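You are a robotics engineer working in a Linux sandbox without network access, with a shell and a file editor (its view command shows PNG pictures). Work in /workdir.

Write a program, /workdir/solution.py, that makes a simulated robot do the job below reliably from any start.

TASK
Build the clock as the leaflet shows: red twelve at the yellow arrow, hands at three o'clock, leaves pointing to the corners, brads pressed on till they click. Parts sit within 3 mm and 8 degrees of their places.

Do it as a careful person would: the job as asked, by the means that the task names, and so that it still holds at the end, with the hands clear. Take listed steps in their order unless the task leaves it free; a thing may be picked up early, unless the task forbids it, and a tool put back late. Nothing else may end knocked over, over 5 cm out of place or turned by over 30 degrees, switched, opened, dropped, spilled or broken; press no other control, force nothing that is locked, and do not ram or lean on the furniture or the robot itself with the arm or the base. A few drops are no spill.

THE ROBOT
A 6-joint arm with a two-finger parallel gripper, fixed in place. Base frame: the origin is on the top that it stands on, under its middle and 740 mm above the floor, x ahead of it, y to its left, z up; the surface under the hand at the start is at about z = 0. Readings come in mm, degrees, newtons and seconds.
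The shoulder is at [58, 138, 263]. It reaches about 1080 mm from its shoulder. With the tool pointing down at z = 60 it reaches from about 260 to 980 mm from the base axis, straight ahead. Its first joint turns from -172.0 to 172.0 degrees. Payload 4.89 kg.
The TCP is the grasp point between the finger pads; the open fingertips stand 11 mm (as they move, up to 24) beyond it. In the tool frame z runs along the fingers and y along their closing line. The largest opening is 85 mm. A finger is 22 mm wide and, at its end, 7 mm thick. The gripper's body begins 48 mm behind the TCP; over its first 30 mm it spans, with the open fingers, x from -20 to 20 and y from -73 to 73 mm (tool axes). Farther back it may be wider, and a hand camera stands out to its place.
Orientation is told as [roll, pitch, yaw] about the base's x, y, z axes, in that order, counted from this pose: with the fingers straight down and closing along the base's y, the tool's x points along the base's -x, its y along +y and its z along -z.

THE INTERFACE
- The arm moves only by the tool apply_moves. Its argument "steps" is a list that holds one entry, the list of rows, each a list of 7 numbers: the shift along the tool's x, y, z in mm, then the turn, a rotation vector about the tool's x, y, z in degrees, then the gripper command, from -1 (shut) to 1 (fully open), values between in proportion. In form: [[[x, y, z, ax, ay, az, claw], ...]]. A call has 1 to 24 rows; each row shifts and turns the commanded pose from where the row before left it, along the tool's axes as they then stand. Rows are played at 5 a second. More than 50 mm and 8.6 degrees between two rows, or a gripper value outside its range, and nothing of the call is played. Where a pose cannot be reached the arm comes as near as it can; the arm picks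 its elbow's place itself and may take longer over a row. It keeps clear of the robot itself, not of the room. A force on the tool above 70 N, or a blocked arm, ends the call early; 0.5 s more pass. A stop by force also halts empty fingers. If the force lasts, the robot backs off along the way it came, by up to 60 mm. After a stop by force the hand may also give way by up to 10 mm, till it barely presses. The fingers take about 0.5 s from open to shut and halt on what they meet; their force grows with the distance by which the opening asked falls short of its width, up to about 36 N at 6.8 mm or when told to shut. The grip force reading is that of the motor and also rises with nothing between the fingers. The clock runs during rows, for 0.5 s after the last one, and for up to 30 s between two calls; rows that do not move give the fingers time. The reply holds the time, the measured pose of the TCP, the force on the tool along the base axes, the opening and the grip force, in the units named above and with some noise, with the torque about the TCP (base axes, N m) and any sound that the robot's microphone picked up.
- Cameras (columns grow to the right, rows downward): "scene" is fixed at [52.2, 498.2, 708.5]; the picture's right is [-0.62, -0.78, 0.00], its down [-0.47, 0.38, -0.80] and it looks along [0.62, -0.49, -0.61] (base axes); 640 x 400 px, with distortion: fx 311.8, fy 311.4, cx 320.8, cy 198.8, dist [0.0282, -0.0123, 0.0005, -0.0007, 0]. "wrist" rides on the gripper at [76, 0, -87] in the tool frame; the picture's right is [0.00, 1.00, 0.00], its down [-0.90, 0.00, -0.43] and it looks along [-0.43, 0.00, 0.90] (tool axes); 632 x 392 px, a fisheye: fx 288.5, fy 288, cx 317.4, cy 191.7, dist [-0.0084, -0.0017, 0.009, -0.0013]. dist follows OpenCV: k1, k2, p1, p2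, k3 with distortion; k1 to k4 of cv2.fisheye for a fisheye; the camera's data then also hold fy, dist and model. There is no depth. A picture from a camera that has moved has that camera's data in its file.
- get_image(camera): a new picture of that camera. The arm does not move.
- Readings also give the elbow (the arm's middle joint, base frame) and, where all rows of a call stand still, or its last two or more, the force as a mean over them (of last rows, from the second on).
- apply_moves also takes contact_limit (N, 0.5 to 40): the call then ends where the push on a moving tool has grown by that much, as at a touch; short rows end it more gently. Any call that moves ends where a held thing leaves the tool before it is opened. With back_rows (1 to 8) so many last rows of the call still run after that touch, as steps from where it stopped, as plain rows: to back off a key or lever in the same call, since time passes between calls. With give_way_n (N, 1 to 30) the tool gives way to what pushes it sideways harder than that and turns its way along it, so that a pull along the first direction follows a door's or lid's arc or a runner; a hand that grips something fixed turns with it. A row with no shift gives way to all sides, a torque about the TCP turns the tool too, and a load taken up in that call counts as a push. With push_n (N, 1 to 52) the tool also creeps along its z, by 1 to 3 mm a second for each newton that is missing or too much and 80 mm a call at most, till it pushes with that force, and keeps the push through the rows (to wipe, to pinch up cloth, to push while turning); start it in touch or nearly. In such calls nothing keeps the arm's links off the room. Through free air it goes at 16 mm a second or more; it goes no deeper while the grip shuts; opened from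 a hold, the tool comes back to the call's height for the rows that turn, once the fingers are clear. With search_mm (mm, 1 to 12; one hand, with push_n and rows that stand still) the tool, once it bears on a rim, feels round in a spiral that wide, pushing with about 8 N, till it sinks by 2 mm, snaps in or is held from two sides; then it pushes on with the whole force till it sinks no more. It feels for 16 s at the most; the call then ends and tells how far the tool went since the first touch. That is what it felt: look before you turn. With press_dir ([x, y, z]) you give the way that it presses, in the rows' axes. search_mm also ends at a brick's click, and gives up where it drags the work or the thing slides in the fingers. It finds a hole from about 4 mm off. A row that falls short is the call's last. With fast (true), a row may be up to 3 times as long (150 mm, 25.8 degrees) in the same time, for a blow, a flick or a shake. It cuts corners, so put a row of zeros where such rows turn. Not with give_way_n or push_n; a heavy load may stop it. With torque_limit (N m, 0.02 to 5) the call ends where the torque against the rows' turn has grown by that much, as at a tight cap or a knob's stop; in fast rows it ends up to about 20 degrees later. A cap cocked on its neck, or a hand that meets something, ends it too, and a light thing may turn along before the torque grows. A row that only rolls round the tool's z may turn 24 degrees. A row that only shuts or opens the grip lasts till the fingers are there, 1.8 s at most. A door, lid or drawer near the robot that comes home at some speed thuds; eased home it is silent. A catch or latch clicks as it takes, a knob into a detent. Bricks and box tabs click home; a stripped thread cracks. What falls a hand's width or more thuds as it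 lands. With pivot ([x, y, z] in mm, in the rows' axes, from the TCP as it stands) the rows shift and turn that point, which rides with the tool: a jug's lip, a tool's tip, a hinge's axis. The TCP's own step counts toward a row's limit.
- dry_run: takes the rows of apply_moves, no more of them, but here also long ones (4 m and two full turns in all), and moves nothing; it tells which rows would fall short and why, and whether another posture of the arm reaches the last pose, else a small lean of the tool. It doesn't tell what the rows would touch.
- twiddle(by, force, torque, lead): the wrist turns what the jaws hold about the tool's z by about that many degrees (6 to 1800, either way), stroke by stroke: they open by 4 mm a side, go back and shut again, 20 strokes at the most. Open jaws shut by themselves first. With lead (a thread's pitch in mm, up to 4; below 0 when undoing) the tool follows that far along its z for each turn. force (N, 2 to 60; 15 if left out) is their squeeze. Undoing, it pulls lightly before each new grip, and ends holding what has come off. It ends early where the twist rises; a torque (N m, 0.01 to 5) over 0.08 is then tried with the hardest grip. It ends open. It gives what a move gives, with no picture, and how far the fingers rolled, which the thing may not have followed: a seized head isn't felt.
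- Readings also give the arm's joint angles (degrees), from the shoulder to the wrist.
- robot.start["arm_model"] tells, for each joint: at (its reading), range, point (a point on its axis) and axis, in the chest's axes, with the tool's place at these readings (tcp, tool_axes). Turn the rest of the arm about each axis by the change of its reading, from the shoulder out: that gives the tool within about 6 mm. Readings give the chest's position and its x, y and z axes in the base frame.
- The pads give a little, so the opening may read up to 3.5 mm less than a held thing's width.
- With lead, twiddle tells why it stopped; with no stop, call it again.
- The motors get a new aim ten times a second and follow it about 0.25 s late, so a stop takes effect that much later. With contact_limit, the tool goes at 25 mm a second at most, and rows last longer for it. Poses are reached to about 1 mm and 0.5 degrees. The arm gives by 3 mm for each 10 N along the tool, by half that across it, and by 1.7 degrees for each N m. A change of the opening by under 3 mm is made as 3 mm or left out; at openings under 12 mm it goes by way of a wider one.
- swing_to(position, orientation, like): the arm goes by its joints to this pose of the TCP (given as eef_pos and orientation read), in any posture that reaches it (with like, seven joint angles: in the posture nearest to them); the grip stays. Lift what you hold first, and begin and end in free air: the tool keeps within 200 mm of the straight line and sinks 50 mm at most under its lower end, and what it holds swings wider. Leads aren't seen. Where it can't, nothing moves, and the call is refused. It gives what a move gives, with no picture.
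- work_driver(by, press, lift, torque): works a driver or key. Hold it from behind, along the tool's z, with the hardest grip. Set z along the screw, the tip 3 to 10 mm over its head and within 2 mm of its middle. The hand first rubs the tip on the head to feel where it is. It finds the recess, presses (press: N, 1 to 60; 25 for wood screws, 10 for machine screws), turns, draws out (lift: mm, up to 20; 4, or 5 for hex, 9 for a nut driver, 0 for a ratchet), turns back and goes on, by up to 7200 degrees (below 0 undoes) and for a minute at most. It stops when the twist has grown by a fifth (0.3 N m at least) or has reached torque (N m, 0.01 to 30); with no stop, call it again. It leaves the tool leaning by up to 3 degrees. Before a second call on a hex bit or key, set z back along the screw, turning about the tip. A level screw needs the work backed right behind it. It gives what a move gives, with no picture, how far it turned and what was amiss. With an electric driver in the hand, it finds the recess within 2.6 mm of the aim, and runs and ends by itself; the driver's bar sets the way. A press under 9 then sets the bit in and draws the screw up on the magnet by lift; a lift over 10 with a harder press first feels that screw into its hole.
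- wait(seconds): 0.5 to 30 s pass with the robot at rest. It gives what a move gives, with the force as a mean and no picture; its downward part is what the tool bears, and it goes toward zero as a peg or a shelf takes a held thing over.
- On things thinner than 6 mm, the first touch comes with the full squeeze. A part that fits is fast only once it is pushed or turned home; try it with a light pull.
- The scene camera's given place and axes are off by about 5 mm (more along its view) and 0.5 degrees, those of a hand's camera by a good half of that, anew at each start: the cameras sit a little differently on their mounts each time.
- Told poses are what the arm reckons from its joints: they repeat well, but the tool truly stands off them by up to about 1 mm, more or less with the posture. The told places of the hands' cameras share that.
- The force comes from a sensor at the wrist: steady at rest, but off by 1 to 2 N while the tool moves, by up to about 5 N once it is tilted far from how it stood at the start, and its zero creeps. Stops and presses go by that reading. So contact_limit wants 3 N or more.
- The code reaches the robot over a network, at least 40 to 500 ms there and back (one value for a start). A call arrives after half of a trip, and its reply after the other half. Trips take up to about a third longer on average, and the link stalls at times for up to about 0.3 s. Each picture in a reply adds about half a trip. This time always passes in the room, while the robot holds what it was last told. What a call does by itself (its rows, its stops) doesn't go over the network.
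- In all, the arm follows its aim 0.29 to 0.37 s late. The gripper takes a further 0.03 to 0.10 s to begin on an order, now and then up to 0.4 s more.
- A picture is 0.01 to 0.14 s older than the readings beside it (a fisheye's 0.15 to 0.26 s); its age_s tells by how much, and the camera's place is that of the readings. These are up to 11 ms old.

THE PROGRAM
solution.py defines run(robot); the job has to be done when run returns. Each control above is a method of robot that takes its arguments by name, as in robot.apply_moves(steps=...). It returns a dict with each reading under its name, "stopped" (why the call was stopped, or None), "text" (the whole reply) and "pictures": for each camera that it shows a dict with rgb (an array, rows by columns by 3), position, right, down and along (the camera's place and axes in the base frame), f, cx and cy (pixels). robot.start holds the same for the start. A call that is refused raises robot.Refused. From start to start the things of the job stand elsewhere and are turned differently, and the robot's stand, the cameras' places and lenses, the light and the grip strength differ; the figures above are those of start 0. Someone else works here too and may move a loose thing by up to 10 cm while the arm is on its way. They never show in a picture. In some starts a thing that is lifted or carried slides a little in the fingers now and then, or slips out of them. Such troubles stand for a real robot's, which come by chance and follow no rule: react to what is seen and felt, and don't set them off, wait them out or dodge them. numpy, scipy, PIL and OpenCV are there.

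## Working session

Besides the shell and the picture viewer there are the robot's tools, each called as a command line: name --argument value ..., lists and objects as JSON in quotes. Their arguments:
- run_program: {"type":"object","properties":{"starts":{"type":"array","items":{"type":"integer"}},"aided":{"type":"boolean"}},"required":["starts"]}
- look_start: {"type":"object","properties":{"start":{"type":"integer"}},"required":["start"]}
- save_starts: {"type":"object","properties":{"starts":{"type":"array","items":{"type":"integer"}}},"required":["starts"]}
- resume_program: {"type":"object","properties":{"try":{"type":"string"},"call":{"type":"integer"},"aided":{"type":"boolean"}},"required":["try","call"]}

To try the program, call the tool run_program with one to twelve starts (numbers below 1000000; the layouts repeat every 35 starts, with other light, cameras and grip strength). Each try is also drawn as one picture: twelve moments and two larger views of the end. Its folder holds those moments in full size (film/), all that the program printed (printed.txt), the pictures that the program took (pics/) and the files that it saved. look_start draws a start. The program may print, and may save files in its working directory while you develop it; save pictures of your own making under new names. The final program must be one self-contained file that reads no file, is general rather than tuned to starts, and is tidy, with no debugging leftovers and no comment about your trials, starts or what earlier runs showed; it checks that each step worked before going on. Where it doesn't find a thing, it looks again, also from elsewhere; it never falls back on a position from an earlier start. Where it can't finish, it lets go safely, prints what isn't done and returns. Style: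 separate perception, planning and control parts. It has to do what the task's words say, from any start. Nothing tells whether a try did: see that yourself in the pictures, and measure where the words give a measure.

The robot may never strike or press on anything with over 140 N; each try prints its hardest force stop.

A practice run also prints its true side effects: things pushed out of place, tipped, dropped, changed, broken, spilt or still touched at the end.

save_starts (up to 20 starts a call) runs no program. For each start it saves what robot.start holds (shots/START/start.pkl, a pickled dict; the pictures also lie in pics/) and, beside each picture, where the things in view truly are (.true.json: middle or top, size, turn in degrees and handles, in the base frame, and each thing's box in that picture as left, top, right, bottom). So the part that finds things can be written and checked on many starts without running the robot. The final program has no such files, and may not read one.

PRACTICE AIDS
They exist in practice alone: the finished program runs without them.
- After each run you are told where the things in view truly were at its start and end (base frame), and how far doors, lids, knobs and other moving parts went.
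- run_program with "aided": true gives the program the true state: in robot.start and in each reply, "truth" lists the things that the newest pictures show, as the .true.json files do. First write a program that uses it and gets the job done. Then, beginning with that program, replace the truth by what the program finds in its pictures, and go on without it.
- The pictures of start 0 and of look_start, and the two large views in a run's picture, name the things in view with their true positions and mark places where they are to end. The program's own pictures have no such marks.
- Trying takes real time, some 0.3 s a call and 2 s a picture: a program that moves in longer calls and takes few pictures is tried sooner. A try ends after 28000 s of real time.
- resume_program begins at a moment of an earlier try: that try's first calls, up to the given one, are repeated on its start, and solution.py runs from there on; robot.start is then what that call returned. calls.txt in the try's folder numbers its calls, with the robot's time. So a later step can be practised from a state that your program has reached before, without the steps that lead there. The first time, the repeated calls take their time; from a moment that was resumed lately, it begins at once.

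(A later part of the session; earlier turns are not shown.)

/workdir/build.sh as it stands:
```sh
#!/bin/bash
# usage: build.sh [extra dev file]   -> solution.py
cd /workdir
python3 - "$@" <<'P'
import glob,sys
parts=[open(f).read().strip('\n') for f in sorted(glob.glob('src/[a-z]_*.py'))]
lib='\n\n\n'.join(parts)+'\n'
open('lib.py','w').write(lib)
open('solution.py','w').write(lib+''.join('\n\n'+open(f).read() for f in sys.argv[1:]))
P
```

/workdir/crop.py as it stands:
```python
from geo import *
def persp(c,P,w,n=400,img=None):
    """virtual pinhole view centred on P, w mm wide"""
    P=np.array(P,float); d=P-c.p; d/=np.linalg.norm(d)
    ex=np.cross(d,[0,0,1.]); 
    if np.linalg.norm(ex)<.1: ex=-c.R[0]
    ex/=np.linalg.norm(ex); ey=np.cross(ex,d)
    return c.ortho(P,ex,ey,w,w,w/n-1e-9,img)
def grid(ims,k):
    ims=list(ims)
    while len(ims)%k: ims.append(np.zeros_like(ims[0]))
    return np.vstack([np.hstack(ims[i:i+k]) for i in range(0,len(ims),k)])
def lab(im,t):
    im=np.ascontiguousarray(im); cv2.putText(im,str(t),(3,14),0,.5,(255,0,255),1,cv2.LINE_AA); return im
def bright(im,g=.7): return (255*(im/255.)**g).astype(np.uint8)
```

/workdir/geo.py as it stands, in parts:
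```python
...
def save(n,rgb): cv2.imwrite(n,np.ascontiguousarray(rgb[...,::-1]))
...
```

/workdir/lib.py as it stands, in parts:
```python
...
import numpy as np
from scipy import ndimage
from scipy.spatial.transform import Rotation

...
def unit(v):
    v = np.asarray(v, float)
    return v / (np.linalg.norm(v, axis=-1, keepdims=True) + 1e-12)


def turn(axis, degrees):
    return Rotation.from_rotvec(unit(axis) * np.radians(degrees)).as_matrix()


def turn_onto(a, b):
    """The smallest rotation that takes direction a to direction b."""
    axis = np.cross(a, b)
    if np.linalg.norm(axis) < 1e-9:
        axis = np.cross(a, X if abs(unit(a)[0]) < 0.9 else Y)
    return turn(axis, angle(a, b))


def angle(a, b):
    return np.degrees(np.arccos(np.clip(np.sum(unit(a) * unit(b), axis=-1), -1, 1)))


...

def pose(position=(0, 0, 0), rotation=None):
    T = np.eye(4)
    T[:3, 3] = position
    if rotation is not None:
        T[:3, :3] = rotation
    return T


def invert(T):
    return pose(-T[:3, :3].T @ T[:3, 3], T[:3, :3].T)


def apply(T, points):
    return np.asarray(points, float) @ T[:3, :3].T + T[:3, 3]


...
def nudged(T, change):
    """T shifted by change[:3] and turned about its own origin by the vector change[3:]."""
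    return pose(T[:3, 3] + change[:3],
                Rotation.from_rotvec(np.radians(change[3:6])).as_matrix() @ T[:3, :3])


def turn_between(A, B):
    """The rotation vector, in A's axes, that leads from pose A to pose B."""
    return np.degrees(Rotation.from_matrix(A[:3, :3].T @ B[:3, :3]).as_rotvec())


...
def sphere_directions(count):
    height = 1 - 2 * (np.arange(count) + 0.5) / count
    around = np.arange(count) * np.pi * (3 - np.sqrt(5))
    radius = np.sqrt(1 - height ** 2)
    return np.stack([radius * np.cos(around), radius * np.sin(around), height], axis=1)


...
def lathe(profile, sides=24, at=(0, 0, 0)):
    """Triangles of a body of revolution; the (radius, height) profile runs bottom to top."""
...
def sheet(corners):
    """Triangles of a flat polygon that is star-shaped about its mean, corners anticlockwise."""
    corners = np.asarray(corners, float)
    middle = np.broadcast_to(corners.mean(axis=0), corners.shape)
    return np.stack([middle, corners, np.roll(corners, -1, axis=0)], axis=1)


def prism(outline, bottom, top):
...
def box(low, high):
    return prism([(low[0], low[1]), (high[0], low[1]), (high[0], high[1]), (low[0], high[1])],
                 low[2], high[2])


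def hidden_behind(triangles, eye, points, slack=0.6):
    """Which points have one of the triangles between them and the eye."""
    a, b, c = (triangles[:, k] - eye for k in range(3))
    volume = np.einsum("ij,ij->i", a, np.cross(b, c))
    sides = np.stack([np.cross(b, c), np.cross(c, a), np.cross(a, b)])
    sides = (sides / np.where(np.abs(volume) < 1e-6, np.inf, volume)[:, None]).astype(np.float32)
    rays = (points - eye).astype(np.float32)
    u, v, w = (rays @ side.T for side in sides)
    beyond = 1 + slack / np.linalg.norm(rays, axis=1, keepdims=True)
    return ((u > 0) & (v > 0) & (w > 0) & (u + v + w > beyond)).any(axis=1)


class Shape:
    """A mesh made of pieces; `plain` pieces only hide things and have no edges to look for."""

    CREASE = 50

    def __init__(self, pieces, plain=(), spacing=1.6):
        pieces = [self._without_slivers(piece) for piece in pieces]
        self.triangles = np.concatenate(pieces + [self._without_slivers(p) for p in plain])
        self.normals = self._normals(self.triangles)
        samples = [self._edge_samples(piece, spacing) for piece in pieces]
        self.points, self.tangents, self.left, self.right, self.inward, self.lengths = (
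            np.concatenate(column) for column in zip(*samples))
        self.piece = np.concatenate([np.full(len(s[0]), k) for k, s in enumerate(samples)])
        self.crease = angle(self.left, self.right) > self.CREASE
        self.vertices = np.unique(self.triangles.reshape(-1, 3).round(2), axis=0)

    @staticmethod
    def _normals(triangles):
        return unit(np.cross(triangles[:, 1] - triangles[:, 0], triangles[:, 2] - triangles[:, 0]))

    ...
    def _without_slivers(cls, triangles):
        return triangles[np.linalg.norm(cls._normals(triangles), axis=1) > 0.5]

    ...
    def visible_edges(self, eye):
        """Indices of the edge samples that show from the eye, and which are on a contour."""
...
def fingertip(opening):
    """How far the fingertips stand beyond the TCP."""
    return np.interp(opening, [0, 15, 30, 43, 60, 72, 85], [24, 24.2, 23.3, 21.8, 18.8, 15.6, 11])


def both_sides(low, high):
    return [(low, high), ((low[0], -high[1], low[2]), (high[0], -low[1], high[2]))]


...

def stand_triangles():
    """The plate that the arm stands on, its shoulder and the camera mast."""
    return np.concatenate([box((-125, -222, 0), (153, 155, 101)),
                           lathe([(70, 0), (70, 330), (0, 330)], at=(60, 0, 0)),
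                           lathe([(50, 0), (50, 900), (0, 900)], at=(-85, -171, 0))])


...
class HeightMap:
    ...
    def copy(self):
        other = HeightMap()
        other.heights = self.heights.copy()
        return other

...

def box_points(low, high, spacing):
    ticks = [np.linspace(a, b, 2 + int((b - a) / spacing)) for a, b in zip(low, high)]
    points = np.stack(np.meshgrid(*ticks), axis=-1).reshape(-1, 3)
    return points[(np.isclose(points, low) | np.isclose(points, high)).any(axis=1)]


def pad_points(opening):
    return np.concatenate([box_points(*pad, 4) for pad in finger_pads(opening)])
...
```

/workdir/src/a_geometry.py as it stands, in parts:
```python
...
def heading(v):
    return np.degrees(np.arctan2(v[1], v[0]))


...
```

```bash
cd /workdir && cat > src/c_parts.py <<'E'
# ======================================================================================
# The kit: what its parts look like, where they are held and where they belong.
# A part's z runs along its bore or stem, from the face that it rests on when in place.
# ======================================================================================

# Log-chroma against the mat, its spread along and across the hue, and the log-lightness.
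COLOURS = {
    "mat": ((0.0, 0.001), 0.045, 0.04, (-9, 9)),
    "white": ((0.07, 0.03), 0.045, 0.04, (-0.8, 9)),
    "silver": ((0.06, 0.01), 0.04, 0.05, (-1.0, 9)),
    "cream": ((0.10, 0.12), 0.09, 0.04, (-0.8, 9)),
    "black": ((0.03, -0.04), 0.2, 0.2, (-9, -0.95)),
    "wood": ((0.26, 0.32), 0.16, 0.06, (-9, 9)),
    "teal": ((-0.68, 0.0), 0.38, 0.14, (-9, 9)),
    "gold": ((0.28, 0.84), 0.36, 0.09, (-9, 9)),
    "orange": ((0.64, 0.59), 0.33, 0.1, (-9, 9)),
    "red": ((1.05, 0.1), 0.58, 0.2, (-9, 9)),
    "yellow": ((0.22, 0.95), 0.45, 0.13, (-9, 9)),
    "blue": ((-0.3, -0.37), 0.28, 0.13, (-9, 9)),
    "green": ((-0.37, 0.72), 0.48, 0.24, (-9, 9)),
}

BORE = 3.5
STEM = 14.0


def tube(inner, outer, bottom, top, sides=24):
    return lathe([(inner, bottom), (outer, bottom), (outer, top), (inner, top), (inner, bottom)],
                 sides)


def rod(radius, bottom, top, sides=24, at=(0, 0, 0)):
    return lathe([(0, bottom), (radius, bottom), (radius, top), (0, top)], sides, at)


class Kind:
    """A kind of part: coloured pieces, and how far its outline may stray from theirs."""

    def __init__(self, name, pieces, is_round=True, slack=0.3):
        self.name, self.is_round, self.slack = name, is_round, slack
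        self.colours = [colour for colour, _ in pieces]
        self.shape = Shape([triangles for _, triangles in pieces])
        low, high = self.shape.vertices.min(axis=0), self.shape.vertices.max(axis=0)
        self.middle = (low + high) / 2
        self.radius = np.linalg.norm(self.shape.vertices - self.middle, axis=1).max()


def gear(colour, inner, root, tip):
    return Kind(f"{colour} gear", [(colour, tube(inner, (root + tip) / 2, 0, 3, 36)),
                                   (colour, tube(BORE, 8, 0, 12))], slack=0.5)


def clock_hand(name, length, half_width, widest_at):
    outline = [(2.25, 6), (half_width, widest_at), (0, length), (-half_width, widest_at), (-2.25, 6)]
    return Kind(name, [("black", tube(BORE, 7, 0, 9)), ("black", prism(outline, 1, 3))], False)


def stem(top):
    return lathe([(0, -STEM), (1.8, -STEM), (3, 2 - STEM), (3, top)], 12)


def flower(colour, p=(6, 9.5, 16.3, 11.5, 14.5, 14.5, 17.5)):
    head = lathe([(0, 5), (p[0], 5.5), (p[2], p[1]), (p[2], p[3]), (p[4], p[5]), (0, p[6])], 21)
    return Kind(f"{colour} flower",
                [(colour, head), ("green", stem(0)), ("green", rod(6.5, 0, 5, 16))], slack=1.0)


def sprig(p=(36, 28, 38, 6.3, 6.3, 6.5, 10, 8.5, 12)):
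    def blade(direction, length, half_width):
        along = np.array([0.2, 0.4, 0.6, 0.8, 1, 0.8, 0.6, 0.4, 0.2])
        across = np.array([0.45, 0.9, 1, 0.65, 0, -0.65, -1, -0.9, -0.45])
        corners = np.stack([half_width * across, length * along, p[5] + (p[6] - p[5]) * along], axis=1)
        return "green", sheet(corners) @ turn(Z, direction).T

    hub = lathe([(0, 0), (p[7], 0), (p[7], p[8]), (0, 14)])
    return Kind("leaf sprig", [("green", hub), ("green", stem(0)), blade(0, p[0], p[3]),
                               blade(p[2], p[1], p[4]), blade(-p[2], p[1], p[4])], False, slack=0.8)


RING = Kind("dial ring", [("cream", tube(43.5, 62, 0, 8, 72))])
BOBBIN = Kind("bobbin", [("wood", tube(BORE, 8, 0, 13))])
TEAL_GEAR, GOLD_GEAR = gear("teal", 16, 20.5, 23.7), gear("gold", 19.5, 24.5, 27.8)
WHITE_GEAR, ORANGE_GEAR = gear("white", 11.5, 16.5, 19.7), gear("orange", 20.5, 25.5, 28.6)
HOUR_HAND = clock_hand("hour hand", 34, 5, 23.5)
MINUTE_HAND = clock_hand("minute hand", 53, 3.5, 38)
BRAD = Kind("brad", [("silver", lathe([(0, 6), (BORE, 6), (BORE, 0), (7.8, 0), (7.8, 7), (6.6, 9.3),
                                       (3.8, 11.2), (0, 12)]))])
BLUE_FLOWER, RED_FLOWER, YELLOW_FLOWER = flower("blue"), flower("red"), flower("yellow")
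SPRIG = sprig()

# The plaque's frame lies in the middle of its face, y toward the yellow arrow.
PLAQUE_HALF, PLAQUE_THICKNESS = (130, 95), 20
BOSS_RADIUS, BOSS_HEIGHT = 43, 6
POSTS = {"teal": (-95.4, -58.0, 18), "gold": (-97.3, 52.2, 18), "white": (-55.1, 69.1, 31),
         "orange": (-88.4, -3.0, 31), "arbor": (0, 0, 34.5)}
EYELETS = [(60, 67.6), (98, 27), (98, -27), (60, -67.6), (108, 74.6), (108, -74.6)]


def rectangle(half, height=0):
    return [(sx * half[0], sy * half[1], height) for sx, sy in ((-1, -1), (1, -1), (1, 1), (-1, 1))]


def post(x, y, height):
    return lathe([(3, 0), (3, height - 2), (1.6, height), (0, height)], 12, (x, y, 0))


PLAQUE = Shape([sheet(rectangle(PLAQUE_HALF)), lathe([(BOSS_RADIUS, BOSS_HEIGHT), (0, BOSS_HEIGHT)], 64)]
               + [lathe([(6.25, 0.1), (BORE, 0.1)], 16, (x, y, 0)) for x, y in EYELETS]
               + [post(*place) for place in POSTS.values()], spacing=3)
E
cat > src/d_sight.py <<'E'
# ======================================================================================
# Perception: pictures of the hand camera, and fitting shapes to them.
# ======================================================================================

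class Camera:
    """What has been learnt about the hand camera: its true seat and how it renders the mat."""

    def __init__(self):
        self.seat = np.eye(4)
        self.mat_chroma = np.zeros(2, np.float32)


class View:
    """One picture, with the tool's pose and opening when it was taken."""

    def __init__(self, camera, picture, tool, opening):
        axes = np.array([picture["right"], picture["down"], picture["along"]], float).T
        self.told = pose(picture["position"], Rotation.from_matrix(axes).as_matrix())
        self.camera, self.tool, self.opening, self.rgb = camera, tool, opening, picture["rgb"]
        self.focal = np.array([picture["f"], picture["fy"]])
        self.centre = np.array([picture["cx"], picture["cy"]])
        self.distortion = np.array(picture["dist"])
        self.fingers = apply(tool, hand_triangles(opening))
        self.forget()

    def forget(self):
        """Drops what was worked out from the picture."""
        self._layers = {}

    @property
    def pose(self):
        return self.told @ self.camera.seat

    @property
    def eye(self):
        return self.pose[:3, 3]

    def lens(self, points):
        """The pixels of points that are given in the camera's axes."""
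        radius = np.hypot(points[..., 0], points[..., 1]) + 1e-9
        off_axis = np.arctan2(radius, points[..., 2])
        bent = off_axis * np.polyval([*self.distortion[::-1], 1], off_axis ** 2)
        return points[..., :2] * (bent / radius)[..., None] * self.focal + self.centre

    def project(self, points):
        return self.lens(apply(invert(self.pose), points))

    def in_frame(self, pixels):
        size = np.array(self.rgb.shape[1::-1])
        return (((pixels > 3) & (pixels < size - 4)).all(axis=-1)
                & (np.linalg.norm(pixels - self.centre, axis=-1) < 0.485 * size[0]))

    def shows(self, points):
        points = np.atleast_2d(points)
        return self.in_frame(self.project(points)) & ~hidden_behind(self.fingers, self.eye, points)

    def layer(self, name):
        """The picture as "contrast", "chroma", "open" (not covered by the hand) or a colour."""
        if name not in self._layers:
            make = {"contrast": self._contrast, "chroma": self._chroma, "open": self._open}
            self._layers[name] = make[name]() if name in make else self._likeness(*COLOURS[name])
        return self._layers[name]

    def _contrast(self):
        red, green, blue = np.moveaxis(self.rgb.astype(np.float32), 2, 0)
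        return np.dstack([blurred((red + green + blue) / 3, 0.5), blurred(red - green, 0.8),
                          blurred((red + green) / 2 - blue, 0.8)])

    def _chroma(self):
        red, green, blue = np.moveaxis(np.log(blurred(self.rgb.astype(np.float32), 0.8) + 6), 2, 0)
        lightness = (red + green + blue) / 3
        usual = np.percentile(lightness[:len(lightness) * 2 // 3:4, ::4], 60)
        return np.dstack([red - green, green - blue, lightness - usual])

    def _open(self):
        rows, columns = np.indices(self.rgb.shape[:2])
        mask = self.in_frame(np.dstack([columns, rows])).astype(np.float32)
        for part in hand_boxes(self.opening):
            outline = self.project(apply(self.tool, box_points(*part, 8)))
            cv2.fillConvexPoly(mask, cv2.convexHull(outline.round().astype(np.int32)), 0)
        return mask

    def _likeness(self, chroma, along, across, lightness):
        layer, hue = self.layer("chroma"), unit(chroma).astype(np.float32)
        off = layer[..., :2] - self.camera.mat_chroma - np.float32(chroma)
        spread = (off @ hue / along) ** 2 + (off @ (hue[::-1] * np.float32((1, -1))) / across) ** 2
        inside = np.minimum(layer[..., 2] - lightness[0], lightness[1] - layer[..., 2])
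        return np.clip(0.5 + inside / 0.4, 0, 1) / (1 + spread ** 3)


def blurred(image, sigma):
    return cv2.GaussianBlur(image, (0, 0), sigma)


def sampled(image, pixels, smooth=cv2.INTER_LINEAR):
    """The image at a 2-d array of pixels."""
    return cv2.remap(image, pixels.astype(np.float32), None, smooth,
                     borderMode=cv2.BORDER_REPLICATE)


def edge_profiles(shape, colours, view, placed, screens, reach):
    """Looks across each visible edge of a shape, placed in the camera's axes, for a contrast.

    Gives the edge points, their pixels, normals and weights, and for each of them the offsets
    and strengths of the contrasts found, or None if nothing of the shape shows."""
    index, contour = shape.visible_edges(invert(placed)[:3, 3])
    pixels = view.lens(apply(placed, shape.points[index]))
    seen = view.in_frame(pixels) & ~hidden_behind(
        np.concatenate([view.fingers, *screens]), view.eye,
        apply(view.pose @ placed, shape.points[index]))
    if not seen.any():
        return None
    index, contour, pixels = index[seen], contour[seen], pixels[seen]
    points = shape.points[index]
    along, inward = (10 * (view.lens(apply(placed, points + 0.1 * direction[index])) - pixels)
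                     for direction in (shape.tangents, shape.inward))
    weights = np.minimum(np.linalg.norm(along, axis=1) * shape.lengths[index] / 3, 1)
    along = unit(along)
    normals = along[:, ::-1] * (1, -1)
    normals *= np.where(np.sum(normals * inward, axis=1) > 0, -1, 1)[:, None]
    offsets = np.arange(-np.ceil(reach) - 2, np.ceil(reach) + 2.1, 0.5)
    lines = pixels[:, None] + offsets[:, None] * normals[:, None]
    profile = sum(sampled(view.layer("contrast"), lines + k * along[:, None], cv2.INTER_CUBIC)
                  for k in (-1, 0, 1)) / 3
    slope = np.linalg.norm(profile[:, 4:-2] - profile[:, 2:-4], axis=2)
    before, here, after = slope[:, :-2], slope[:, 1:-1], slope[:, 2:]
    peak = (here > before) & (here >= after)
    exact = offsets[4:-4] + 0.25 * peak * (before - after) / np.minimum(before - 2 * here + after, -1e-6)
    strength = peak * (here ** 2 / (here ** 2 + 3.0 ** 2)) ** 2
    for colour in set(colours):
        own = (np.array(colours) == colour)[shape.piece[index]]
        if own.any():
            likeness = sampled(view.layer(colour), lines[own])
            inside, outside = likeness[:, :-8], likeness[:, 8:]
            strength[own] *= np.where(contour[own, None], (0.15 + 0.85 * inside) * (1 - 0.6 * outside),
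                                      0.1 + 0.6 * np.maximum(inside, outside))
    return points, pixels, normals, weights, exact, strength


def align(shape, views, place, freedom, widths, colours=(), screens=()):
    """Fits a shape's edges to the pictures; gives the best parameters and a score up to 1.

    place(parameters, view) is the shape's pose in the camera's axes, freedom tells how far
    each parameter may be from zero, and widths (mm) how far from each edge to look, by rounds."""
    freedom = np.asarray(freedom, float)
    free, values, score = np.flatnonzero(freedom), np.zeros(len(freedom)), 0.0
    for width in widths:
        found = []
        for view in views:
            placed = place(values, view)
            spread = np.hypot(0.7, width * view.focal[0] / np.linalg.norm(placed[:3, 3]))
            profiles = edge_profiles(shape, colours, view, placed, screens, 2.5 * spread)
            if profiles is not None:
                points, pixels, normals, weights, offsets, strength = profiles
                moved = [view.lens(apply(place(values + step, view), points)) - pixels
                         for step in 1e-3 * np.eye(len(values))[free]]
                slopes = 1e3 * np.sum(np.array(moved) * normals, axis=2).T
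                found.append((slopes / spread, weights, offsets / spread, strength))
        if not found:
            return values, 0.0
        change = np.zeros(len(free))
        for _ in range(5):
            normal = np.diag(freedom[free] ** -2)
            pull, support = -normal @ values[free], 0.0
            for slopes, weights, offsets, strength in found:
                votes = strength * np.exp(-0.5 * (offsets - (slopes @ change)[:, None]) ** 2)
                total = votes.sum(axis=1)
                trust = weights / (total + 0.2)
                normal = normal + slopes.T @ (slopes * (trust * total)[:, None])
                pull = pull + slopes.T @ (trust * np.sum(votes * offsets, axis=1))
                support += weights @ votes.max(axis=1)
            change = np.linalg.solve(normal, pull)
        values[free] += change
        score = support / (sum(entry[1].sum() for entry in found) + 2)
    return values, score


def refine(kind, views, guess, freedom, reach=2.5, screens=()):
    """The pose of a part near the guess, and its score; freedom is in mm and degrees."""
    centred = guess @ pose(kind.middle)

    def moved(values):
        return nudged(centred, values) @ pose(-kind.middle)

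    widths = [w for w in (4, 2.5, 1.6, 1.0, 0.6) if kind.slack < w <= reach] + [kind.slack] * 2
    values, score = align(kind.shape, views, lambda values, view: invert(view.pose) @ moved(values),
                          freedom, widths, kind.colours, screens)
    return moved(values), score


def edge_field(contrast, sigma):
    """Edge directions as doubled angles, so that the two ways across an edge count alike."""
    dy, dx = np.gradient(contrast, axis=(0, 1))
    xx, yy, xy = (np.sum(a * b, axis=2) for a, b in ((dx, dx), (dy, dy), (dx, dy)))
    field = np.dstack([xx - yy, 2 * xy]) / (xx + yy + 3.0 ** 2)[..., None]
    return blurred(field, sigma) * sigma * 1.2


def match_table(kind, view, centre, rotations, reach):
    """How well the part, in each rotation, matches a picture when shifted across the sight.

    Gives the table (rotation, row, column) and the matrix that turns a shift into a cell."""
    cell, stride = 0.75 * max(1, kind.radius / 40), 2
    sight = centre - view.eye
    frame = turn_onto(Z, sight)
    shifts = int(reach / cell / stride) + 1
    inner = int(1.15 * kind.radius / cell) + 2
    ticks = np.arange(-inner - shifts * stride, inner + shifts * stride + 1) * cell
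    pixels = view.project(centre + np.dstack(np.meshgrid(ticks, ticks)) @ frame[:, :2].T)
    sigma = (1.0 + kind.slack) / 0.75
    colours = sorted(set(kind.colours))
    fields = [edge_field(sampled(view.layer("contrast"), pixels), sigma)]
    for colour in colours:
        dy, dx = np.gradient(blurred(sampled(view.layer(colour), pixels), 1.3 * sigma))
        fields.append(-3.2 * sigma * np.dstack([dx, dy]))
    fields = np.dstack(fields) * sampled(view.layer("open"), pixels)[..., None]
    side = 2 * inner + 1
    windows = np.lib.stride_tricks.sliding_window_view(fields, (side, side), axis=(0, 1))
    windows = windows[::stride, ::stride]

    shape = kind.shape
    outlines = [shape.edges_from(-sight @ rotation) for rotation in rotations]
    owner = np.concatenate([np.full(len(index), k) for k, (index, _) in enumerate(outlines)])
    index, contour = (np.concatenate(column) for column in zip(*outlines))
    turned = (frame.T @ rotations)[owner]
    points, along, inward = (np.einsum("nij,nj->ni", turned, v[index]) for v in (
        shape.points - kind.middle, shape.tangents, shape.inward))
    depth = np.linalg.norm(sight)
    spots = np.clip((points[:, :2] * depth / (depth + points[:, 2:]) / cell).round() + inner,
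                    0, side - 1).astype(int)
    weights = np.linalg.norm(along[:, :2], axis=1) * shape.lengths[index] * np.where(contour, 1, 0.5)
    weights /= np.bincount(owner, weights)[owner]
    normals = unit(along[:, 1::-1] * (1, -1))
    normals *= np.where(np.sum(normals * inward[:, :2], axis=1) > 0, -1, 1)[:, None]
    first = 2 + 2 * np.array([colours.index(c) for c in kind.colours])[shape.piece[index]]
    channels = np.stack([0 * first, 0 * first + 1, first, first + 1])
    values = weights * np.stack([normals[:, 0] ** 2 - normals[:, 1] ** 2, 2 * normals.prod(axis=1),
                                 normals[:, 0] * contour, normals[:, 1] * contour])
    used, columns = np.unique((channels * side + spots[:, 1]) * side + spots[:, 0], return_inverse=True)
    templates = sparse.csr_matrix((values.ravel(), (np.tile(owner, 4), columns.ravel())),
                                  (len(rotations), len(used)), np.float32)
    seen = windows[(slice(None), slice(None), *np.unravel_index(used, windows.shape[2:]))]
    table = templates @ np.ascontiguousarray(seen.reshape(-1, len(used)).T)
    return table.reshape(-1, *windows.shape[:2]), frame[:, :2] / (cell * stride)


def search(kind, views, centre, reach, rotations, floors, count):
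    """The likeliest poses of a part within reach of the centre, with its foot between the floors."""
    ticks = np.arange(-reach, reach + 0.1, 1.5)
    low = -np.min((kind.shape.vertices - kind.middle) @ rotations[:, 2].T, axis=0)
    heights = np.arange(floors[0] + low.min() - 1, floors[1] + low.max() + 1.1, 2.0)
    centre = np.array([*centre[:2], heights.mean()])
    offsets = np.stack(np.meshgrid(ticks, ticks, heights - centre[2]), axis=-1).reshape(-1, 3)
    foot = offsets[:, 2] + centre[2] - low[:, None]
    total = np.where((foot > floors[0] - 2) & (foot < floors[1] + 2), 0, -9).astype(np.float32)
    for view in views:
        sight = centre - view.eye
        flat = offsets / (1 + offsets @ sight / (sight @ sight))[:, None]
        widest = np.abs(flat @ turn_onto(Z, sight)[:, :2]).max()
        table, to_cell = match_table(kind, view, centre, rotations, widest)
        column, row = ((flat @ to_cell).round().astype(int) + table.shape[1] // 2).T
        total += table[:, row, column] / len(views)
    best = total.argmax(axis=1)
    scores, poses = total[np.arange(len(rotations)), best], []
    for k in np.argsort(-scores):
        T = pose(centre + offsets[best[k]], rotations[k]) @ pose(-kind.middle)
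        if all(misturn(kind, T, other) > 28 for other, _ in poses):
            poses.append((T, scores[k]))
            if len(poses) == count:
                break
    return poses


def misturn(kind, A, B):
    """The angle between two poses of a part, as far as it can be seen on the part."""
    if kind.is_round:
        return angle(A[:3, 2], B[:3, 2])
    return np.linalg.norm(turn_between(A, B))


def all_rotations(kind):
    """Rotations that cover every way in which the part can lie, the upright ones first."""
    spins = [np.eye(3)] if kind.is_round else [turn(Z, a) for a in range(0, 360, 18)]
    axes = [Z, -Z, *sphere_directions(220 if kind.is_round else 110)]
    return np.array([turn_onto(Z, axis) @ spin for axis in axes for spin in spins])
E
python3 - <<'E'
import re
p='/workdir/src/a_geometry.py'; s=open(p).read()
s=s.replace("from scipy import ndimage\n","from scipy import ndimage, sparse\n")
s=s.replace('''    CREASE = 50

    def __init__(self, pieces, plain=(), spacing=1.6):
        pieces = [self._without_slivers(piece) for piece in pieces]
        self.triangles = np.concatenate(pieces + [self._without_slivers(p) for p in plain])
        self.normals = self._normals(self.triangles)
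''','''    CREASE = 50
    DIRECTIONS = sphere_directions(300)

    def __init__(self, pieces, spacing=1.6):
        pieces = [self._without_slivers(piece) for piece in pieces]
        self.triangles = np.concatenate(pieces)
        self._outlines = {}
''').replace('"""A mesh made of pieces; `plain` pieces only hide things and have no edges to look for."""','"""A mesh made of pieces, with points spread along its edges."""')
s=s.rstrip('\n')+'''

    def edges_from(self, direction):
        """As visible_edges, for the nearest of a fixed set of directions."""
        nearest = np.argmax(self.DIRECTIONS @ direction)
        if nearest not in self._outlines:
            self._outlines[nearest] = self.visible_edges(200 * self.DIRECTIONS[nearest])
        return self._outlines[nearest]
'''
s=s.replace('''def hidden_behind(''','''def box_points(low, high, spacing):
    ticks = [np.linspace(a, b, 2 + int((b - a) / spacing)) for a, b in zip(low, high)]
    points = np.stack(np.meshgrid(*ticks), axis=-1).reshape(-1, 3)
    return points[(np.isclose(points, low) | np.isclose(points, high)).any(axis=1)]


def hidden_behind(''')
open(p,'w').write(s)
p='/workdir/src/f_space.py'; s=open(p).read()
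s=re.sub(r'def box_points.*?\n\n\n','',s,count=1,flags=re.S); open(p,'w').write(s)
p='/workdir/src/b_hand.py'; s=open(p).read()
s=s.replace('''def stand_triangles''','''def hand_boxes(opening):
    """What the hand covers in its own camera's picture."""
    half, tip = opening / 2, fingertip(opening)
    return (both_sides((-11.5, half - 0.5, tip - 38), (11.5, half + 9, tip + 0.8))
            + both_sides((-20, half - 2, -90), (20, half + 42, tip - 33))
            + [((-22, -40, -100), (24, 40, -46))])


def hand_triangles(opening):
    return np.concatenate([box(*part) for part in hand_boxes(opening)])


def stand_triangles''')
open(p,'w').write(s)
E
cat > data.py <<'E'
from lib import *
from crop import save,bright,grid,lab
import pickle,os,time
np.set_printoptions(suppress=True,linewidth=170,precision=2)
RUNS=['007_start5','007_start10','008_start0','008_start28','009_start56','009_start69','009_start46','009_start41','009_start50','009_start64']
def load(r):
    o,M,T,st=pickle.load(open(f'runs/{r}/shots.pkl','rb')); cam=Camera()
    V={}
    for x in o: V.setdefault(x[0],[]).append(View(cam,*x[1:]))
    f=f'runs/{r}/cal.pkl'
    if not os.path.exists(f):
        plq=[t for t in T if t['name'].startswith('clock')][0]
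        P0=pose([*plq['centre'][:2],28],turn(Z,plq['yaw']))
        def place(x,v): return invert(v.told@nudged(np.eye(4),x[6:12]))@nudged(P0,x[:6])
        x,sc=align(PLAQUE,V['cal'],place,[5,5,5,.2,.2,2,4,4,4,.5,.5,.5],(5,4,2.5,1.5,1,.5,.3,.3))
        print(r,x.round(2),round(sc,2)); cam.seat=nudged(np.eye(4),x[6:12]); P=nudged(P0,x[:6])
        pts=apply(P,np.array([(a,b,-20) for a in np.linspace(-150,150,20) for b in (-115,115)]))
        ch=np.median(np.concatenate([sampled(v.layer('chroma'),v.project(pts[v.shows(pts)])[None])[0] for v in V['cal']]),0)[:2]
        pickle.dump((cam.seat,ch,P),open(f,'wb'))
    cam.seat,cam.mat_chroma,P=pickle.load(open(f,'rb'))
    return V,M,T,P
def crop(v,P,w,n=300,draw=(),layer=None):
    P=np.array(P,float); e=v.eye; d=unit(P-e); ex=np.cross(d,Z); ex=unit(ex if np.linalg.norm(ex)>.05 else -v.pose[:3,0]); ey=np.cross(ex,d)
    a=(np.arange(n)+.5)/n*w-w/2; G=P+a[None,:,None]*ex-a[:,None,None]*ey
    src=v.rgb if layer is None else np.dstack([(255*v.layer(l)).astype(np.uint8) for l in (layer*3)[:3]])
    im=bright(cv2.remap(src,v.project(G).astype(np.float32),None,cv2.INTER_CUBIC)).copy()
    for sh,T in draw:
        sh=getattr(sh,'shape',sh) if not isinstance(sh,np.ndarray) else sh
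        Q=apply(T,sh.points[sh.visible_edges(apply(invert(T),e))[0]]) if hasattr(sh,'points') else apply(T,sh)
        Q=e+(Q-e)*(((P-e)@d)/((Q-e)@d))[:,None]-P
        for q in Q: cv2.circle(im,(int((q@ex/w+.5)*n*8-4),int((-q@ey/w+.5)*n*8-4)),7,(255,0,255),-1,cv2.LINE_AA,3)
    return im
def kind_of(name):
    return {'cream':RING,'short':HOUR_HAND,'long':MINUTE_HAND,'gold':GOLD_GEAR,'teal':TEAL_GEAR,'orange':ORANGE_GEAR,'white':WHITE_GEAR,'wooden':BOBBIN,'red':RED_FLOWER,'yellow':YELLOW_FLOWER,'blue':BLUE_FLOWER,'green':SPRIG}.get(name.split()[0])
E
./build.sh; cat > t.py <<'E'
from data import *
ims=[]
for r in RUNS[2:]:
    V,M,T,P=load(r)
    for k in V:
        if k in('cal','over','survey'): continue
        i=int(k[1:] if k[0]=='c' else k[-2:]); t=T[i]; K=kind_of(t['name']); c=np.array(t['centre'])
        if K is RING or t['tilt']<2: continue
        vs=[v for v in V[k] if v.shows(c)[0]][:2]; t0=time.time()
        H=search(K,vs,c+(3,-2,0),7,all_rotations(K),(0,14),4); t1=time.time()
        F=[refine(K,vs,h,[3,3,3,15,15,15]) for h,s in H]; b=max(F,key=lambda f:f[1]); t2=time.time()
        print(r[4:],K.name,t['tilt'],'->',round(angle(b[0][:3,2],Z)),apply(b[0],K.middle)-c,np.array([s for h,s in H]),np.array([f[1] for f in F]),[round(angle(f[0][:3,2],Z)) for f in F],'%.1f %.1f'%(t1-t0,t2-t1))
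        ims+=[lab(crop(v,c,K.radius*2.4,150,[(K,b[0])]),r[-2:]) for v in vs]
save('v/a.png',grid(ims,10))
E
python3 t.py
```

```text
008_start0 [ 0.21 -0.29  0.1  -0.1  -0.15  0.15  1.19 -2.43 -6.95 -0.05  0.18  0.12] 0.81
start0 blue flower 55 -> 52 [1.15 0.01 1.67] [1.8  1.69 1.39 1.36] [0.48 0.47 0.45 0.4 ] [52, 51, 55, 54] 0.2 0.0
start0 leaf sprig 172 -> 174 [-1.14 -0.15  0.66] [0.88 0.63 0.63 0.61] [0.41 0.26 0.24 0.27] [174, 174, 75, 81] 1.2 0.1
start0 leaf sprig 90 -> 89 [-0.18 -0.08  1.57] [0.92 0.77 0.77 0.76] [0.38 0.27 0.17 0.15] [89, 54, 56, 61] 1.0 0.1
008_start28 [ 0.38  0.42 -0.28  0.05 -0.08 -0.09  3.32  0.34  0.02 -0.04 -0.04  0.56] 0.77
start28 yellow flower 180 -> 175 [ 1.17  1.55 -0.81] [1.63 1.61 1.57 1.38] [0.37 0.38 0.35 0.37] [34, 175, 50, 28] 0.2 0.0
start28 blue flower 54 -> 44 [ 1.4   1.94 -3.79] [1.55 1.44 1.21 1.11] [0.46 0.48 0.46 0.44] [38, 44, 39, 54] 0.1 0.0
start28 leaf sprig 40 -> 45 [0.59 0.72 0.51] [0.82 0.75 0.74 0.72] [0.26 0.4  0.26 0.31] [113, 45, 111, 111] 0.8 0.1
009_start56 [-0.15  0.12 -0.34  0.08 -0.08 -0.1   0.74 -3.61 -4.18 -0.15 -0.06  0.24] 0.72
start56 white gear 15 -> 17 [-1.    0.85  0.1 ] [0.88 0.77 0.75 0.74] [0.41 0.27 0.41 0.29] [17, 139, 16, 144] 0.2 0.1
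start56 red flower 180 -> 42 [  0.28  -1.17 -11.55] [1.67 1.43 1.29 1.28] [0.38 0.46 0.4  0.37] [180, 42, 14, 58] 0.2 0.0
start56 leaf sprig 85 -> 85 [-0.71 -0.24 -0.18] [0.92 0.75 0.72 0.7 ] [0.28 0.29 0.29 0.39] [113, 101, 70, 85] 1.1 0.1
009_start69 [-0.81 -1.46 -0.06 -0.09  0.03  0.05 -0.41 -1.11  2.28 -0.29 -0.24 -0.2 ] 0.78
start69 white gear 14 -> 14 [-0.29 -1.08 -1.14] [0.79 0.67 0.67 0.64] [0.38 0.29 0.3  0.39] [14, 151, 163, 14] 0.1 0.1
start69 red flower 66 -> 55 [-1.37 -2.35 -0.87] [1.51 1.01 0.96 0.86] [0.5  0.49 0.29 0.52] [60, 68, 49, 55] 0.1 0.0
009_start46 [ 0.69  1.   -0.27  0.15  0.08  0.03  2.52  0.23 -4.77 -0.03 -0.01  0.11] 0.78
start46 white gear 14 -> 14 [-0.5   0.59 -1.06] [0.83 0.73 0.72 0.69] [0.39 0.27 0.25 0.39] [14, 163, 142, 15] 0.1 0.1
start46 red flower 55 -> 49 [ 2.35 -0.05 -0.88] [1.6  1.17 1.12 1.09] [0.51 0.36 0.52 0.44] [50, 42, 49, 72] 0.1 0.0
start46 yellow flower 55 -> 47 [ 1.14 -0.04  0.08] [1.79 1.23 1.23 1.1 ] [0.53 0.4  0.46 0.54] [48, 33, 23, 47] 0.1 0.0
009_start41 [-0.17 -0.53 -0.27  0.09 -0.16  0.23  0.36  3.03 -5.02 -0.13  0.12 -0.17] 0.77
009_start50 [ 0.58 -0.54 -0.34 -0.14 -0.02  0.3   1.97  0.52 -1.69 -0.34  0.03 -0.12] 0.81
start50 red flower 180 -> 36 [  0.91  -1.82 -12.44] [1.72 1.53 1.39 1.36] [0.43 0.48 0.5  0.4 ] [177, 56, 36, 39] 0.1 0.0
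start50 red flower 73 -> 73 [-0.06 -0.4   0.69] [1.17 0.84 0.82 0.7 ] [0.54 0.53 0.5  0.41] [73, 74, 69, 89] 0.1 0.1
start50 leaf sprig 90 -> 89 [ 0.47 -0.12  0.86] [1.01 0.95 0.94 0.87] [0.23 0.44 0.24 0.27] [60, 89, 60, 63] 1.1 0.1
009_start64 [-0.36  0.92  0.43 -0.12 -0.03  0.26  0.51 -1.69  3.01  0.13 -0.12  0.18] 0.78
start64 bobbin 90 -> 93 [-0.42  1.19  1.19] [0.77 0.73 0.73 0.69] [0.33 0.33 0.29 0.33] [86, 94, 110, 93] 0.1 0.1
start64 red flower 180 -> 32 [  0.92  -0.27 -13.  ] [1.65 1.32 1.28 1.27] [0.44 0.46 0.49 0.54] [177, 47, 56, 32] 0.1 0.0
start64 leaf sprig 38 -> 39 [-1.05  0.56 -0.26] [1.14 1.01 0.96 0.9 ] [0.49 0.37 0.49 0.32] [39, 151, 39, 66] 1.0 0.1
```

```bash
cd /workdir && python3 - <<'E'
p='/workdir/src/d_sight.py'; s=open(p).read()
s=s.replace('''def edge_field(''','''def overlap(kind, views, placed):
    """How well the colours of a part in this pose cover those in the pictures, from 0 to 1."""
    colours = sorted(set(kind.colours))
    paint = 1 + np.array([colours.index(colour) for colour in kind.colours])[kind.shape.owner]
    triangles = apply(placed, kind.shape.triangles)
    common, either = np.zeros(len(colours)), np.full(len(colours), 30.0)
    for view in views:
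        middle = apply(placed, kind.middle)
        half = int(1.25 * kind.radius * view.focal[0] / np.linalg.norm(middle - view.eye))
        corner = view.project(middle).round() - half
        corners = (16 * (view.project(triangles) - corner)).astype(np.int32)
        canvas = np.zeros((2 * half + 1,) * 2, np.uint8)
        for k in np.argsort(-np.linalg.norm(triangles.mean(axis=1) - view.eye, axis=1)):
            cv2.fillConvexPoly(canvas, corners[k], int(paint[k]), shift=4)
        pixels = corner + np.dstack(np.indices(canvas.shape)[::-1])
        counted = sampled(view.layer("open"), pixels)
        for k, colour in enumerate(colours):
            drawn, seen = counted * (canvas == k + 1), counted * sampled(view.layer(colour), pixels)
            common[k] += np.minimum(drawn, seen).sum()
            either[k] += np.maximum(drawn, seen).sum()
    weights = np.sqrt(either)
    return weights @ (common / either) / weights.sum()


def edge_field(''')
open(p,'w').write(s)
p='/workdir/src/a_geometry.py'; s=open(p).read()
s=s.replace('''        self._outlines = {}
''','''        self.owner = np.concatenate([np.full(len(piece), k) for k, piece in enumerate(pieces)])
        self._outlines = {}
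''')
open(p,'w').write(s)
E
./build.sh; cat > t.py <<'E'
from data import *
from scipy.optimize import minimize
D={'f':[],'l':[]}
for r in RUNS[2:]:
    V,M,T,P=load(r)
    for k in V:
        if k in('cal','over','survey'): continue
        i=int(k[1:] if k[0]=='c' else k[-2:]); t=T[i]; K=kind_of(t['name']); c=np.array(t['centre'])
        if 'flower' not in K.name and K is not SPRIG: continue
        vs=[v for v in V[k] if v.shows(c)[0] and not hidden_behind(stand_triangles(),v.eye,c[None])[0]]
        R=all_rotations(K); R=R[np.abs(angle(R[:,:,2],Z)-t['tilt'])<12]
        H=search(K,vs[:3],c,3,R,(0,14),3); F=[refine(K,vs,h,[3,3,3,15,15,15]) for h,s in H]; b=max(F,key=lambda f:f[1]+overlap(K,vs,f[0]))[0]
        if K is not SPRIG:
            z=b[:3,2]; z=turn(Z,heading(z))@turn(Y,t['tilt'])@Z; b=pose(c,turn_onto(Z,z))@pose((0,0,-2))
        D['l' if K is SPRIG else 'f'].append([t,vs,b])
def ev(mk,L,fr,upd=False):
    o=[];Ks={}
    for e in L:
        t,vs,b=e; col=t['name'].split()[0]
        if col not in Ks: Ks[col]=mk(col)
        K=Ks[col]; T,s=refine(K,vs,b,fr,1.1); o.append(s+overlap(K,vs,T))
        if upd: print(t['name'],t['tilt'],round(angle(T[:3,2],Z)),apply(T,(0,0,2) if col!='green' else (0,14,0))-t['centre'],'%.2f %.2f'%(s,overlap(K,vs,T))); e.append(T)
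    return np.mean(o)
def opt(f,p,st):
    p=np.array(p,float); best=f(p)
    for s in st:
        for i in range(len(p)):
            for d in (s,-s):
                while True:
                    q=p.copy(); q[i]+=d*(3 if p[i]>37 else 1); v=f(q)
                    if v>best+1e-4: best,p=v,q
                    else: break
        print(p,best)
    return p
p=opt(lambda p:ev(lambda c:flower(c,p),D['f'],[.3,.3,.3,1,1,1]),(6,9.5,16.3,11.5,14.5,14.5,17.5),(1,.5))
ev(lambda c:flower(c,p),D['f'],[3,3,3,15,15,15],True)
q=opt(lambda p:ev(lambda c:sprig(p),D['l'],[2,2,2,5,5,5]),(36,28,38,6.3,6.3,6.5,10,8.5,12),(1,.5))
ev(lambda c:sprig(q),D['l'],[3,3,3,15,15,15],True)
ims=[]
for t,vs,b,T in D['f'][:4]+D['l'][:4]:
    K=sprig(q) if 'leaf' in t['name'] else flower('red',p)
    ims+=[crop(v,t['centre'],56,200,[(K,T)]) for v in (vs*3)[:6]]
save('v/a.png',grid(ims,8))
E
time python3 t.py
```

```text
[ 8.   7.5 17.3 11.5 15.5 14.5 20.5] 1.1304474092580254
[ 8.   9.5 17.8 10.5 16.  14.  20.5] 1.1578620770817496
blue cast flower 55 55 [ 0.19 -0.4   0.65] 0.47 0.59
yellow cast flower 180 179 [ 0.81  0.69 -1.67] 0.43 0.55
blue cast flower 54 53 [ 1.18  1.27 -0.14] 0.52 0.61
red cast flower 180 179 [ 0.04  0.52 -1.73] 0.52 0.70
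red cast flower 66 61 [-1.24 -1.91 -1.05] 0.49 0.66
red cast flower 55 54 [ 1.93  0.54 -0.01] 0.55 0.66
yellow cast flower 55 53 [ 0.95  0.27 -0.69] 0.59 0.60
red cast flower 180 179 [-0.06 -0.3  -2.01] 0.59 0.77
red cast flower 73 74 [ 0.02 -0.64  0.17] 0.52 0.58
red cast flower 180 179 [-0.03  0.64 -0.98] 0.58 0.77
[34.  27.  35.   8.3  6.3  6.5 11.   7.5 12. ] 1.1495659409400567
[33.  27.5 34.5  8.3  6.3  6.5 10.5  8.  11. ] 1.1725715051852128
green leaf sprig 172 176 [-1.07 -0.08  0.53] 0.37 0.82
green leaf sprig 90 89 [-0.53 -0.38  1.17] 0.44 0.64
green leaf sprig 0 1 [ 1.37  0.08 -0.65] 0.40 0.79
green leaf sprig 40 40 [ 0.62  0.77 -0.48] 0.48 0.74
green leaf sprig 85 83 [-0.7  -0.1   0.69] 0.42 0.66
green leaf sprig 90 90 [0.68 0.24 0.17] 0.46 0.70
green leaf sprig 38 38 [-0.92  0.55  0.24] 0.53 0.76
real	0m24.803s
user	0m24.270s
sys	0m0.669s
```

View /workdir/v/a.png

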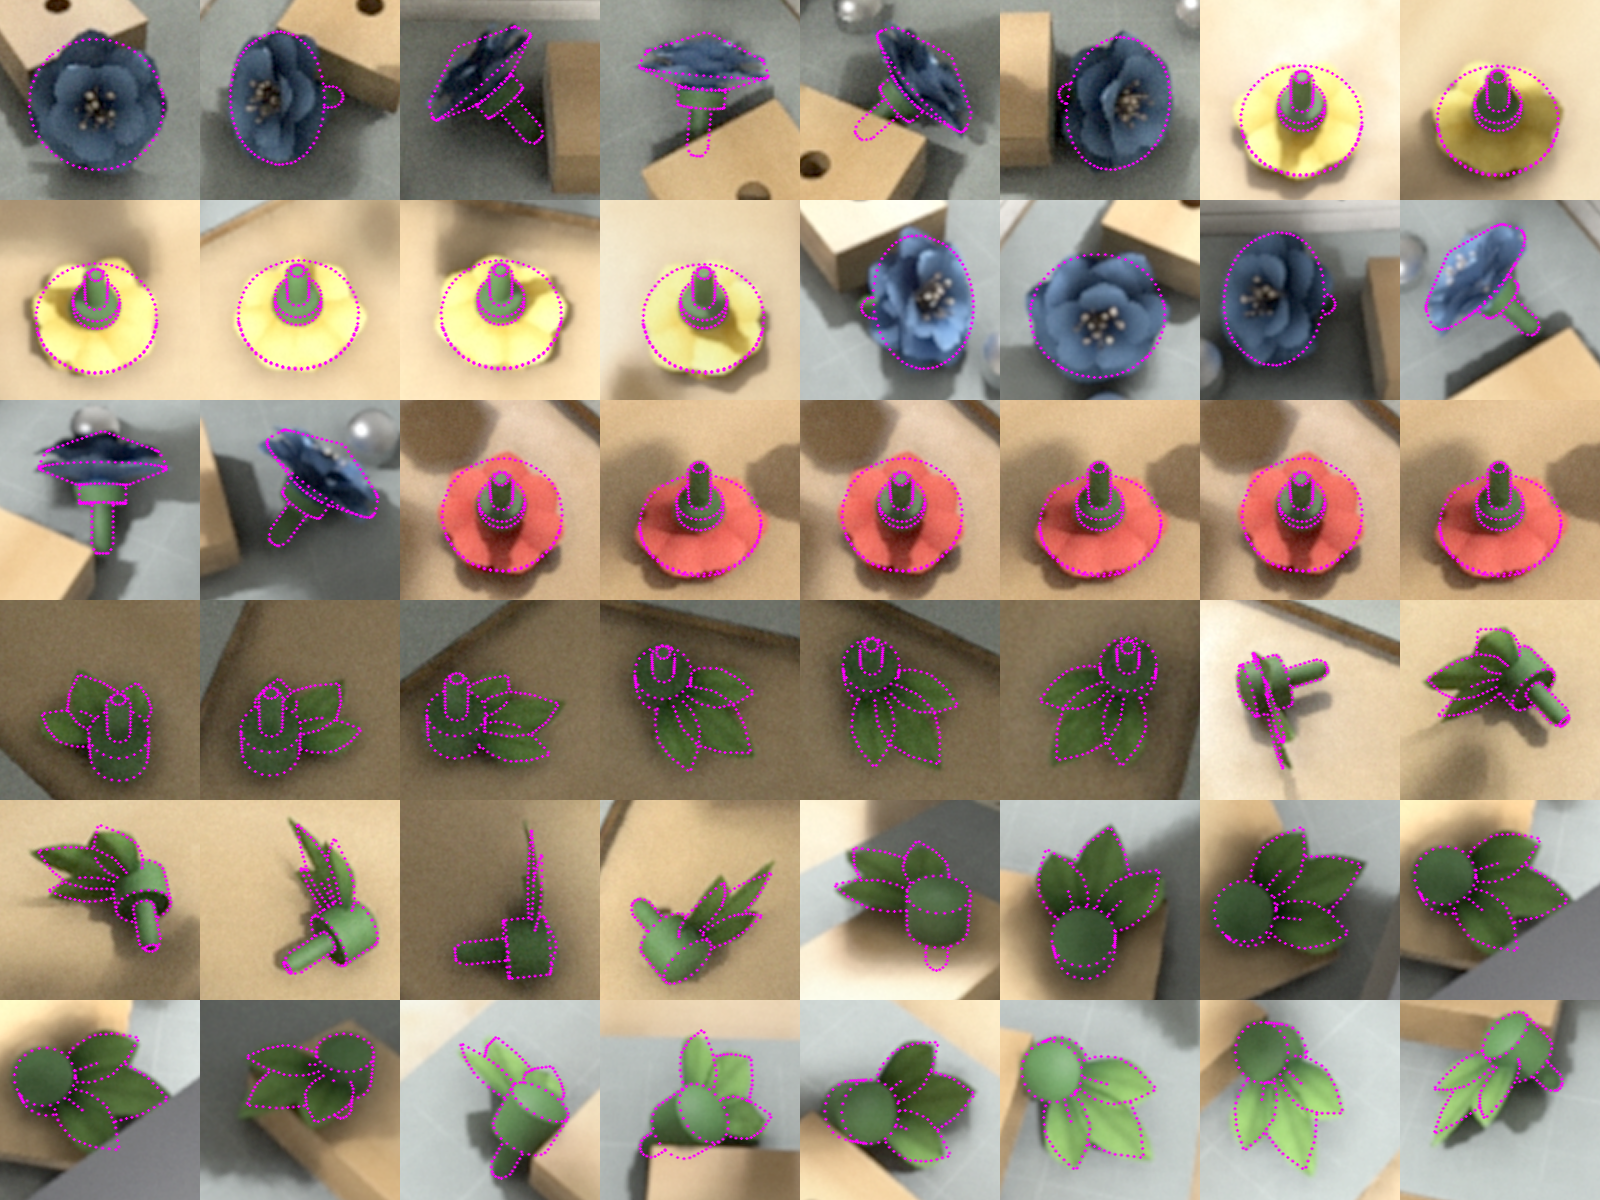

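```bash
cd /workdir && python3 - <<'E'
s=open('t.py').read()
s=s[:s.index('p=opt(')]+'''
def fl(c,p):
    head = lathe([(0, p[1]), (p[4], p[5]), (p[6], p[7]), (p[6], 12), (p[8], p[9]), (p[10],p[11]),(0, p[11])], 21)
    return Kind('x',[(c,head),("green",lathe([(0,p[3]),(1.8,p[3]),(3,p[3]+2),(3,p[0])],12)),("green",rod(p[2],p[0],p[1],16))],slack=1.)
for e in D['f']: e[2]=e[2]@pose((0,0,0))
p=opt(lambda p:ev(lambda c:fl(c,p),D['f'],[1,1,1,1,1,1]),(1.5,6.5,6.5,-13,8,7,17.5,11,16,15.5,4,20),(1,.5))
ev(lambda c:fl(c,p),D['f'],[3,3,3,15,15,15],True)
for r in RUNS:
    V,M,T,P=load(r)
    for t in T:
        if 'flower' in t['name'] and t['tilt']<2:
            c=np.array(t['centre']); K=fl(t['name'].split()[0],p); vs=sorted([v for v in V['survey'] if v.shows(c)[0]],key=lambda v:np.linalg.norm(v.eye-c))[:4]
            F,s=refine(K,vs,pose(c-(0,0,2)),[3,3,3,0,0,0]); print(c[2],(F[:3,3]-c+(0,0,2)).round(1),end='; ')
'''
open('t.py','w').write(s)
E
python3 t.py
```

```text
[  1.5   6.5   6.5 -13.    8.    7.   17.5  11.   16.   15.5   4.   20. ] 1.1538066390610606
[  1.    6.5   6.  -13.    8.5   6.5  18.   11.   16.   15.5   2.5  20. ] 1.1739404104330404
blue cast flower 55 56 [-0.85 -0.56  0.15] 0.48 0.59
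yellow cast flower 180 179 [ 0.84  0.66 -0.23] 0.43 0.55
blue cast flower 54 53 [ 0.95  0.36 -0.89] 0.53 0.60
red cast flower 180 179 [-0.    0.5  -0.51] 0.54 0.70
red cast flower 66 63 [-1.34 -0.62 -1.17] 0.50 0.66
red cast flower 55 55 [ 0.93  0.82 -0.27] 0.54 0.65
yellow cast flower 55 54 [ 0.5   1.18 -1.4 ] 0.58 0.59
red cast flower 180 179 [ 0.04 -0.31 -0.67] 0.59 0.77
red cast flower 73 74 [ 0.15  0.51 -0.21] 0.53 0.57
red cast flower 180 179 [-0.05  0.59  0.36] 0.59 0.76
007_start5 [ 0.55  0.29  0.39  0.07  0.11  0.03  4.86 -1.27  6.88 -0.31 -0.04 -0.04] 0.79
28.0 [0.4 1.2 0.8]; 24.0 [0.7 0.9 0.1]; 28.0 [0.  0.7 0.4]; 007_start10 [-0.61 -0.2   0.01 -0.    0.01  0.03  0.11 -0.95 -1.06 -0.26 -0.02  0.33] 0.79
16.0 [-1.3 -0.3 -0.5]; 24.0 [-0.8 -0.1  0. ]; 28.0 [-1.3 -0.8 -0.3]; 16.0 [-0.8 -1.  -0.5]; 16.0 [-1.3 -0.3 -0. ]; 16.0 [0.8 1.1 0.3]; 16.0 [ 1.   1.4 -0.2]; 28.0 [-0.9  1.2  0.4]; 16.0 [-0.7  1.4 -0.1]; 28.0 [-0.3  1.7 -0. ]; 28.0 [-1.7 -0.6  0.3]; 16.0 [-1.8 -0.8 -0.1]; 28.0 [-1.4 -0.9 -0.5]; 16.0 [ 0.9  0.1 -0.5]; 28.0 [0.5 1.1 0.4]; 28.0 [-0.4 -0.5 -0.4]; 24.0 [-0.4 -0.6 -0.6]; 28.0 [-1.1 -0.9 -0.7]; 28.0 [-0.7 -0.9 -0.5]; 16.0 [-0.9 -0.6 -0.3]; 28.0 [-0.3 -0.9 -0.7]; 28.0 [0.1 1.2 0.7]; 16.0 [-0.1 -0.  -0. ]; 28.0 [-0.4  0.8  0.2]; 
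```

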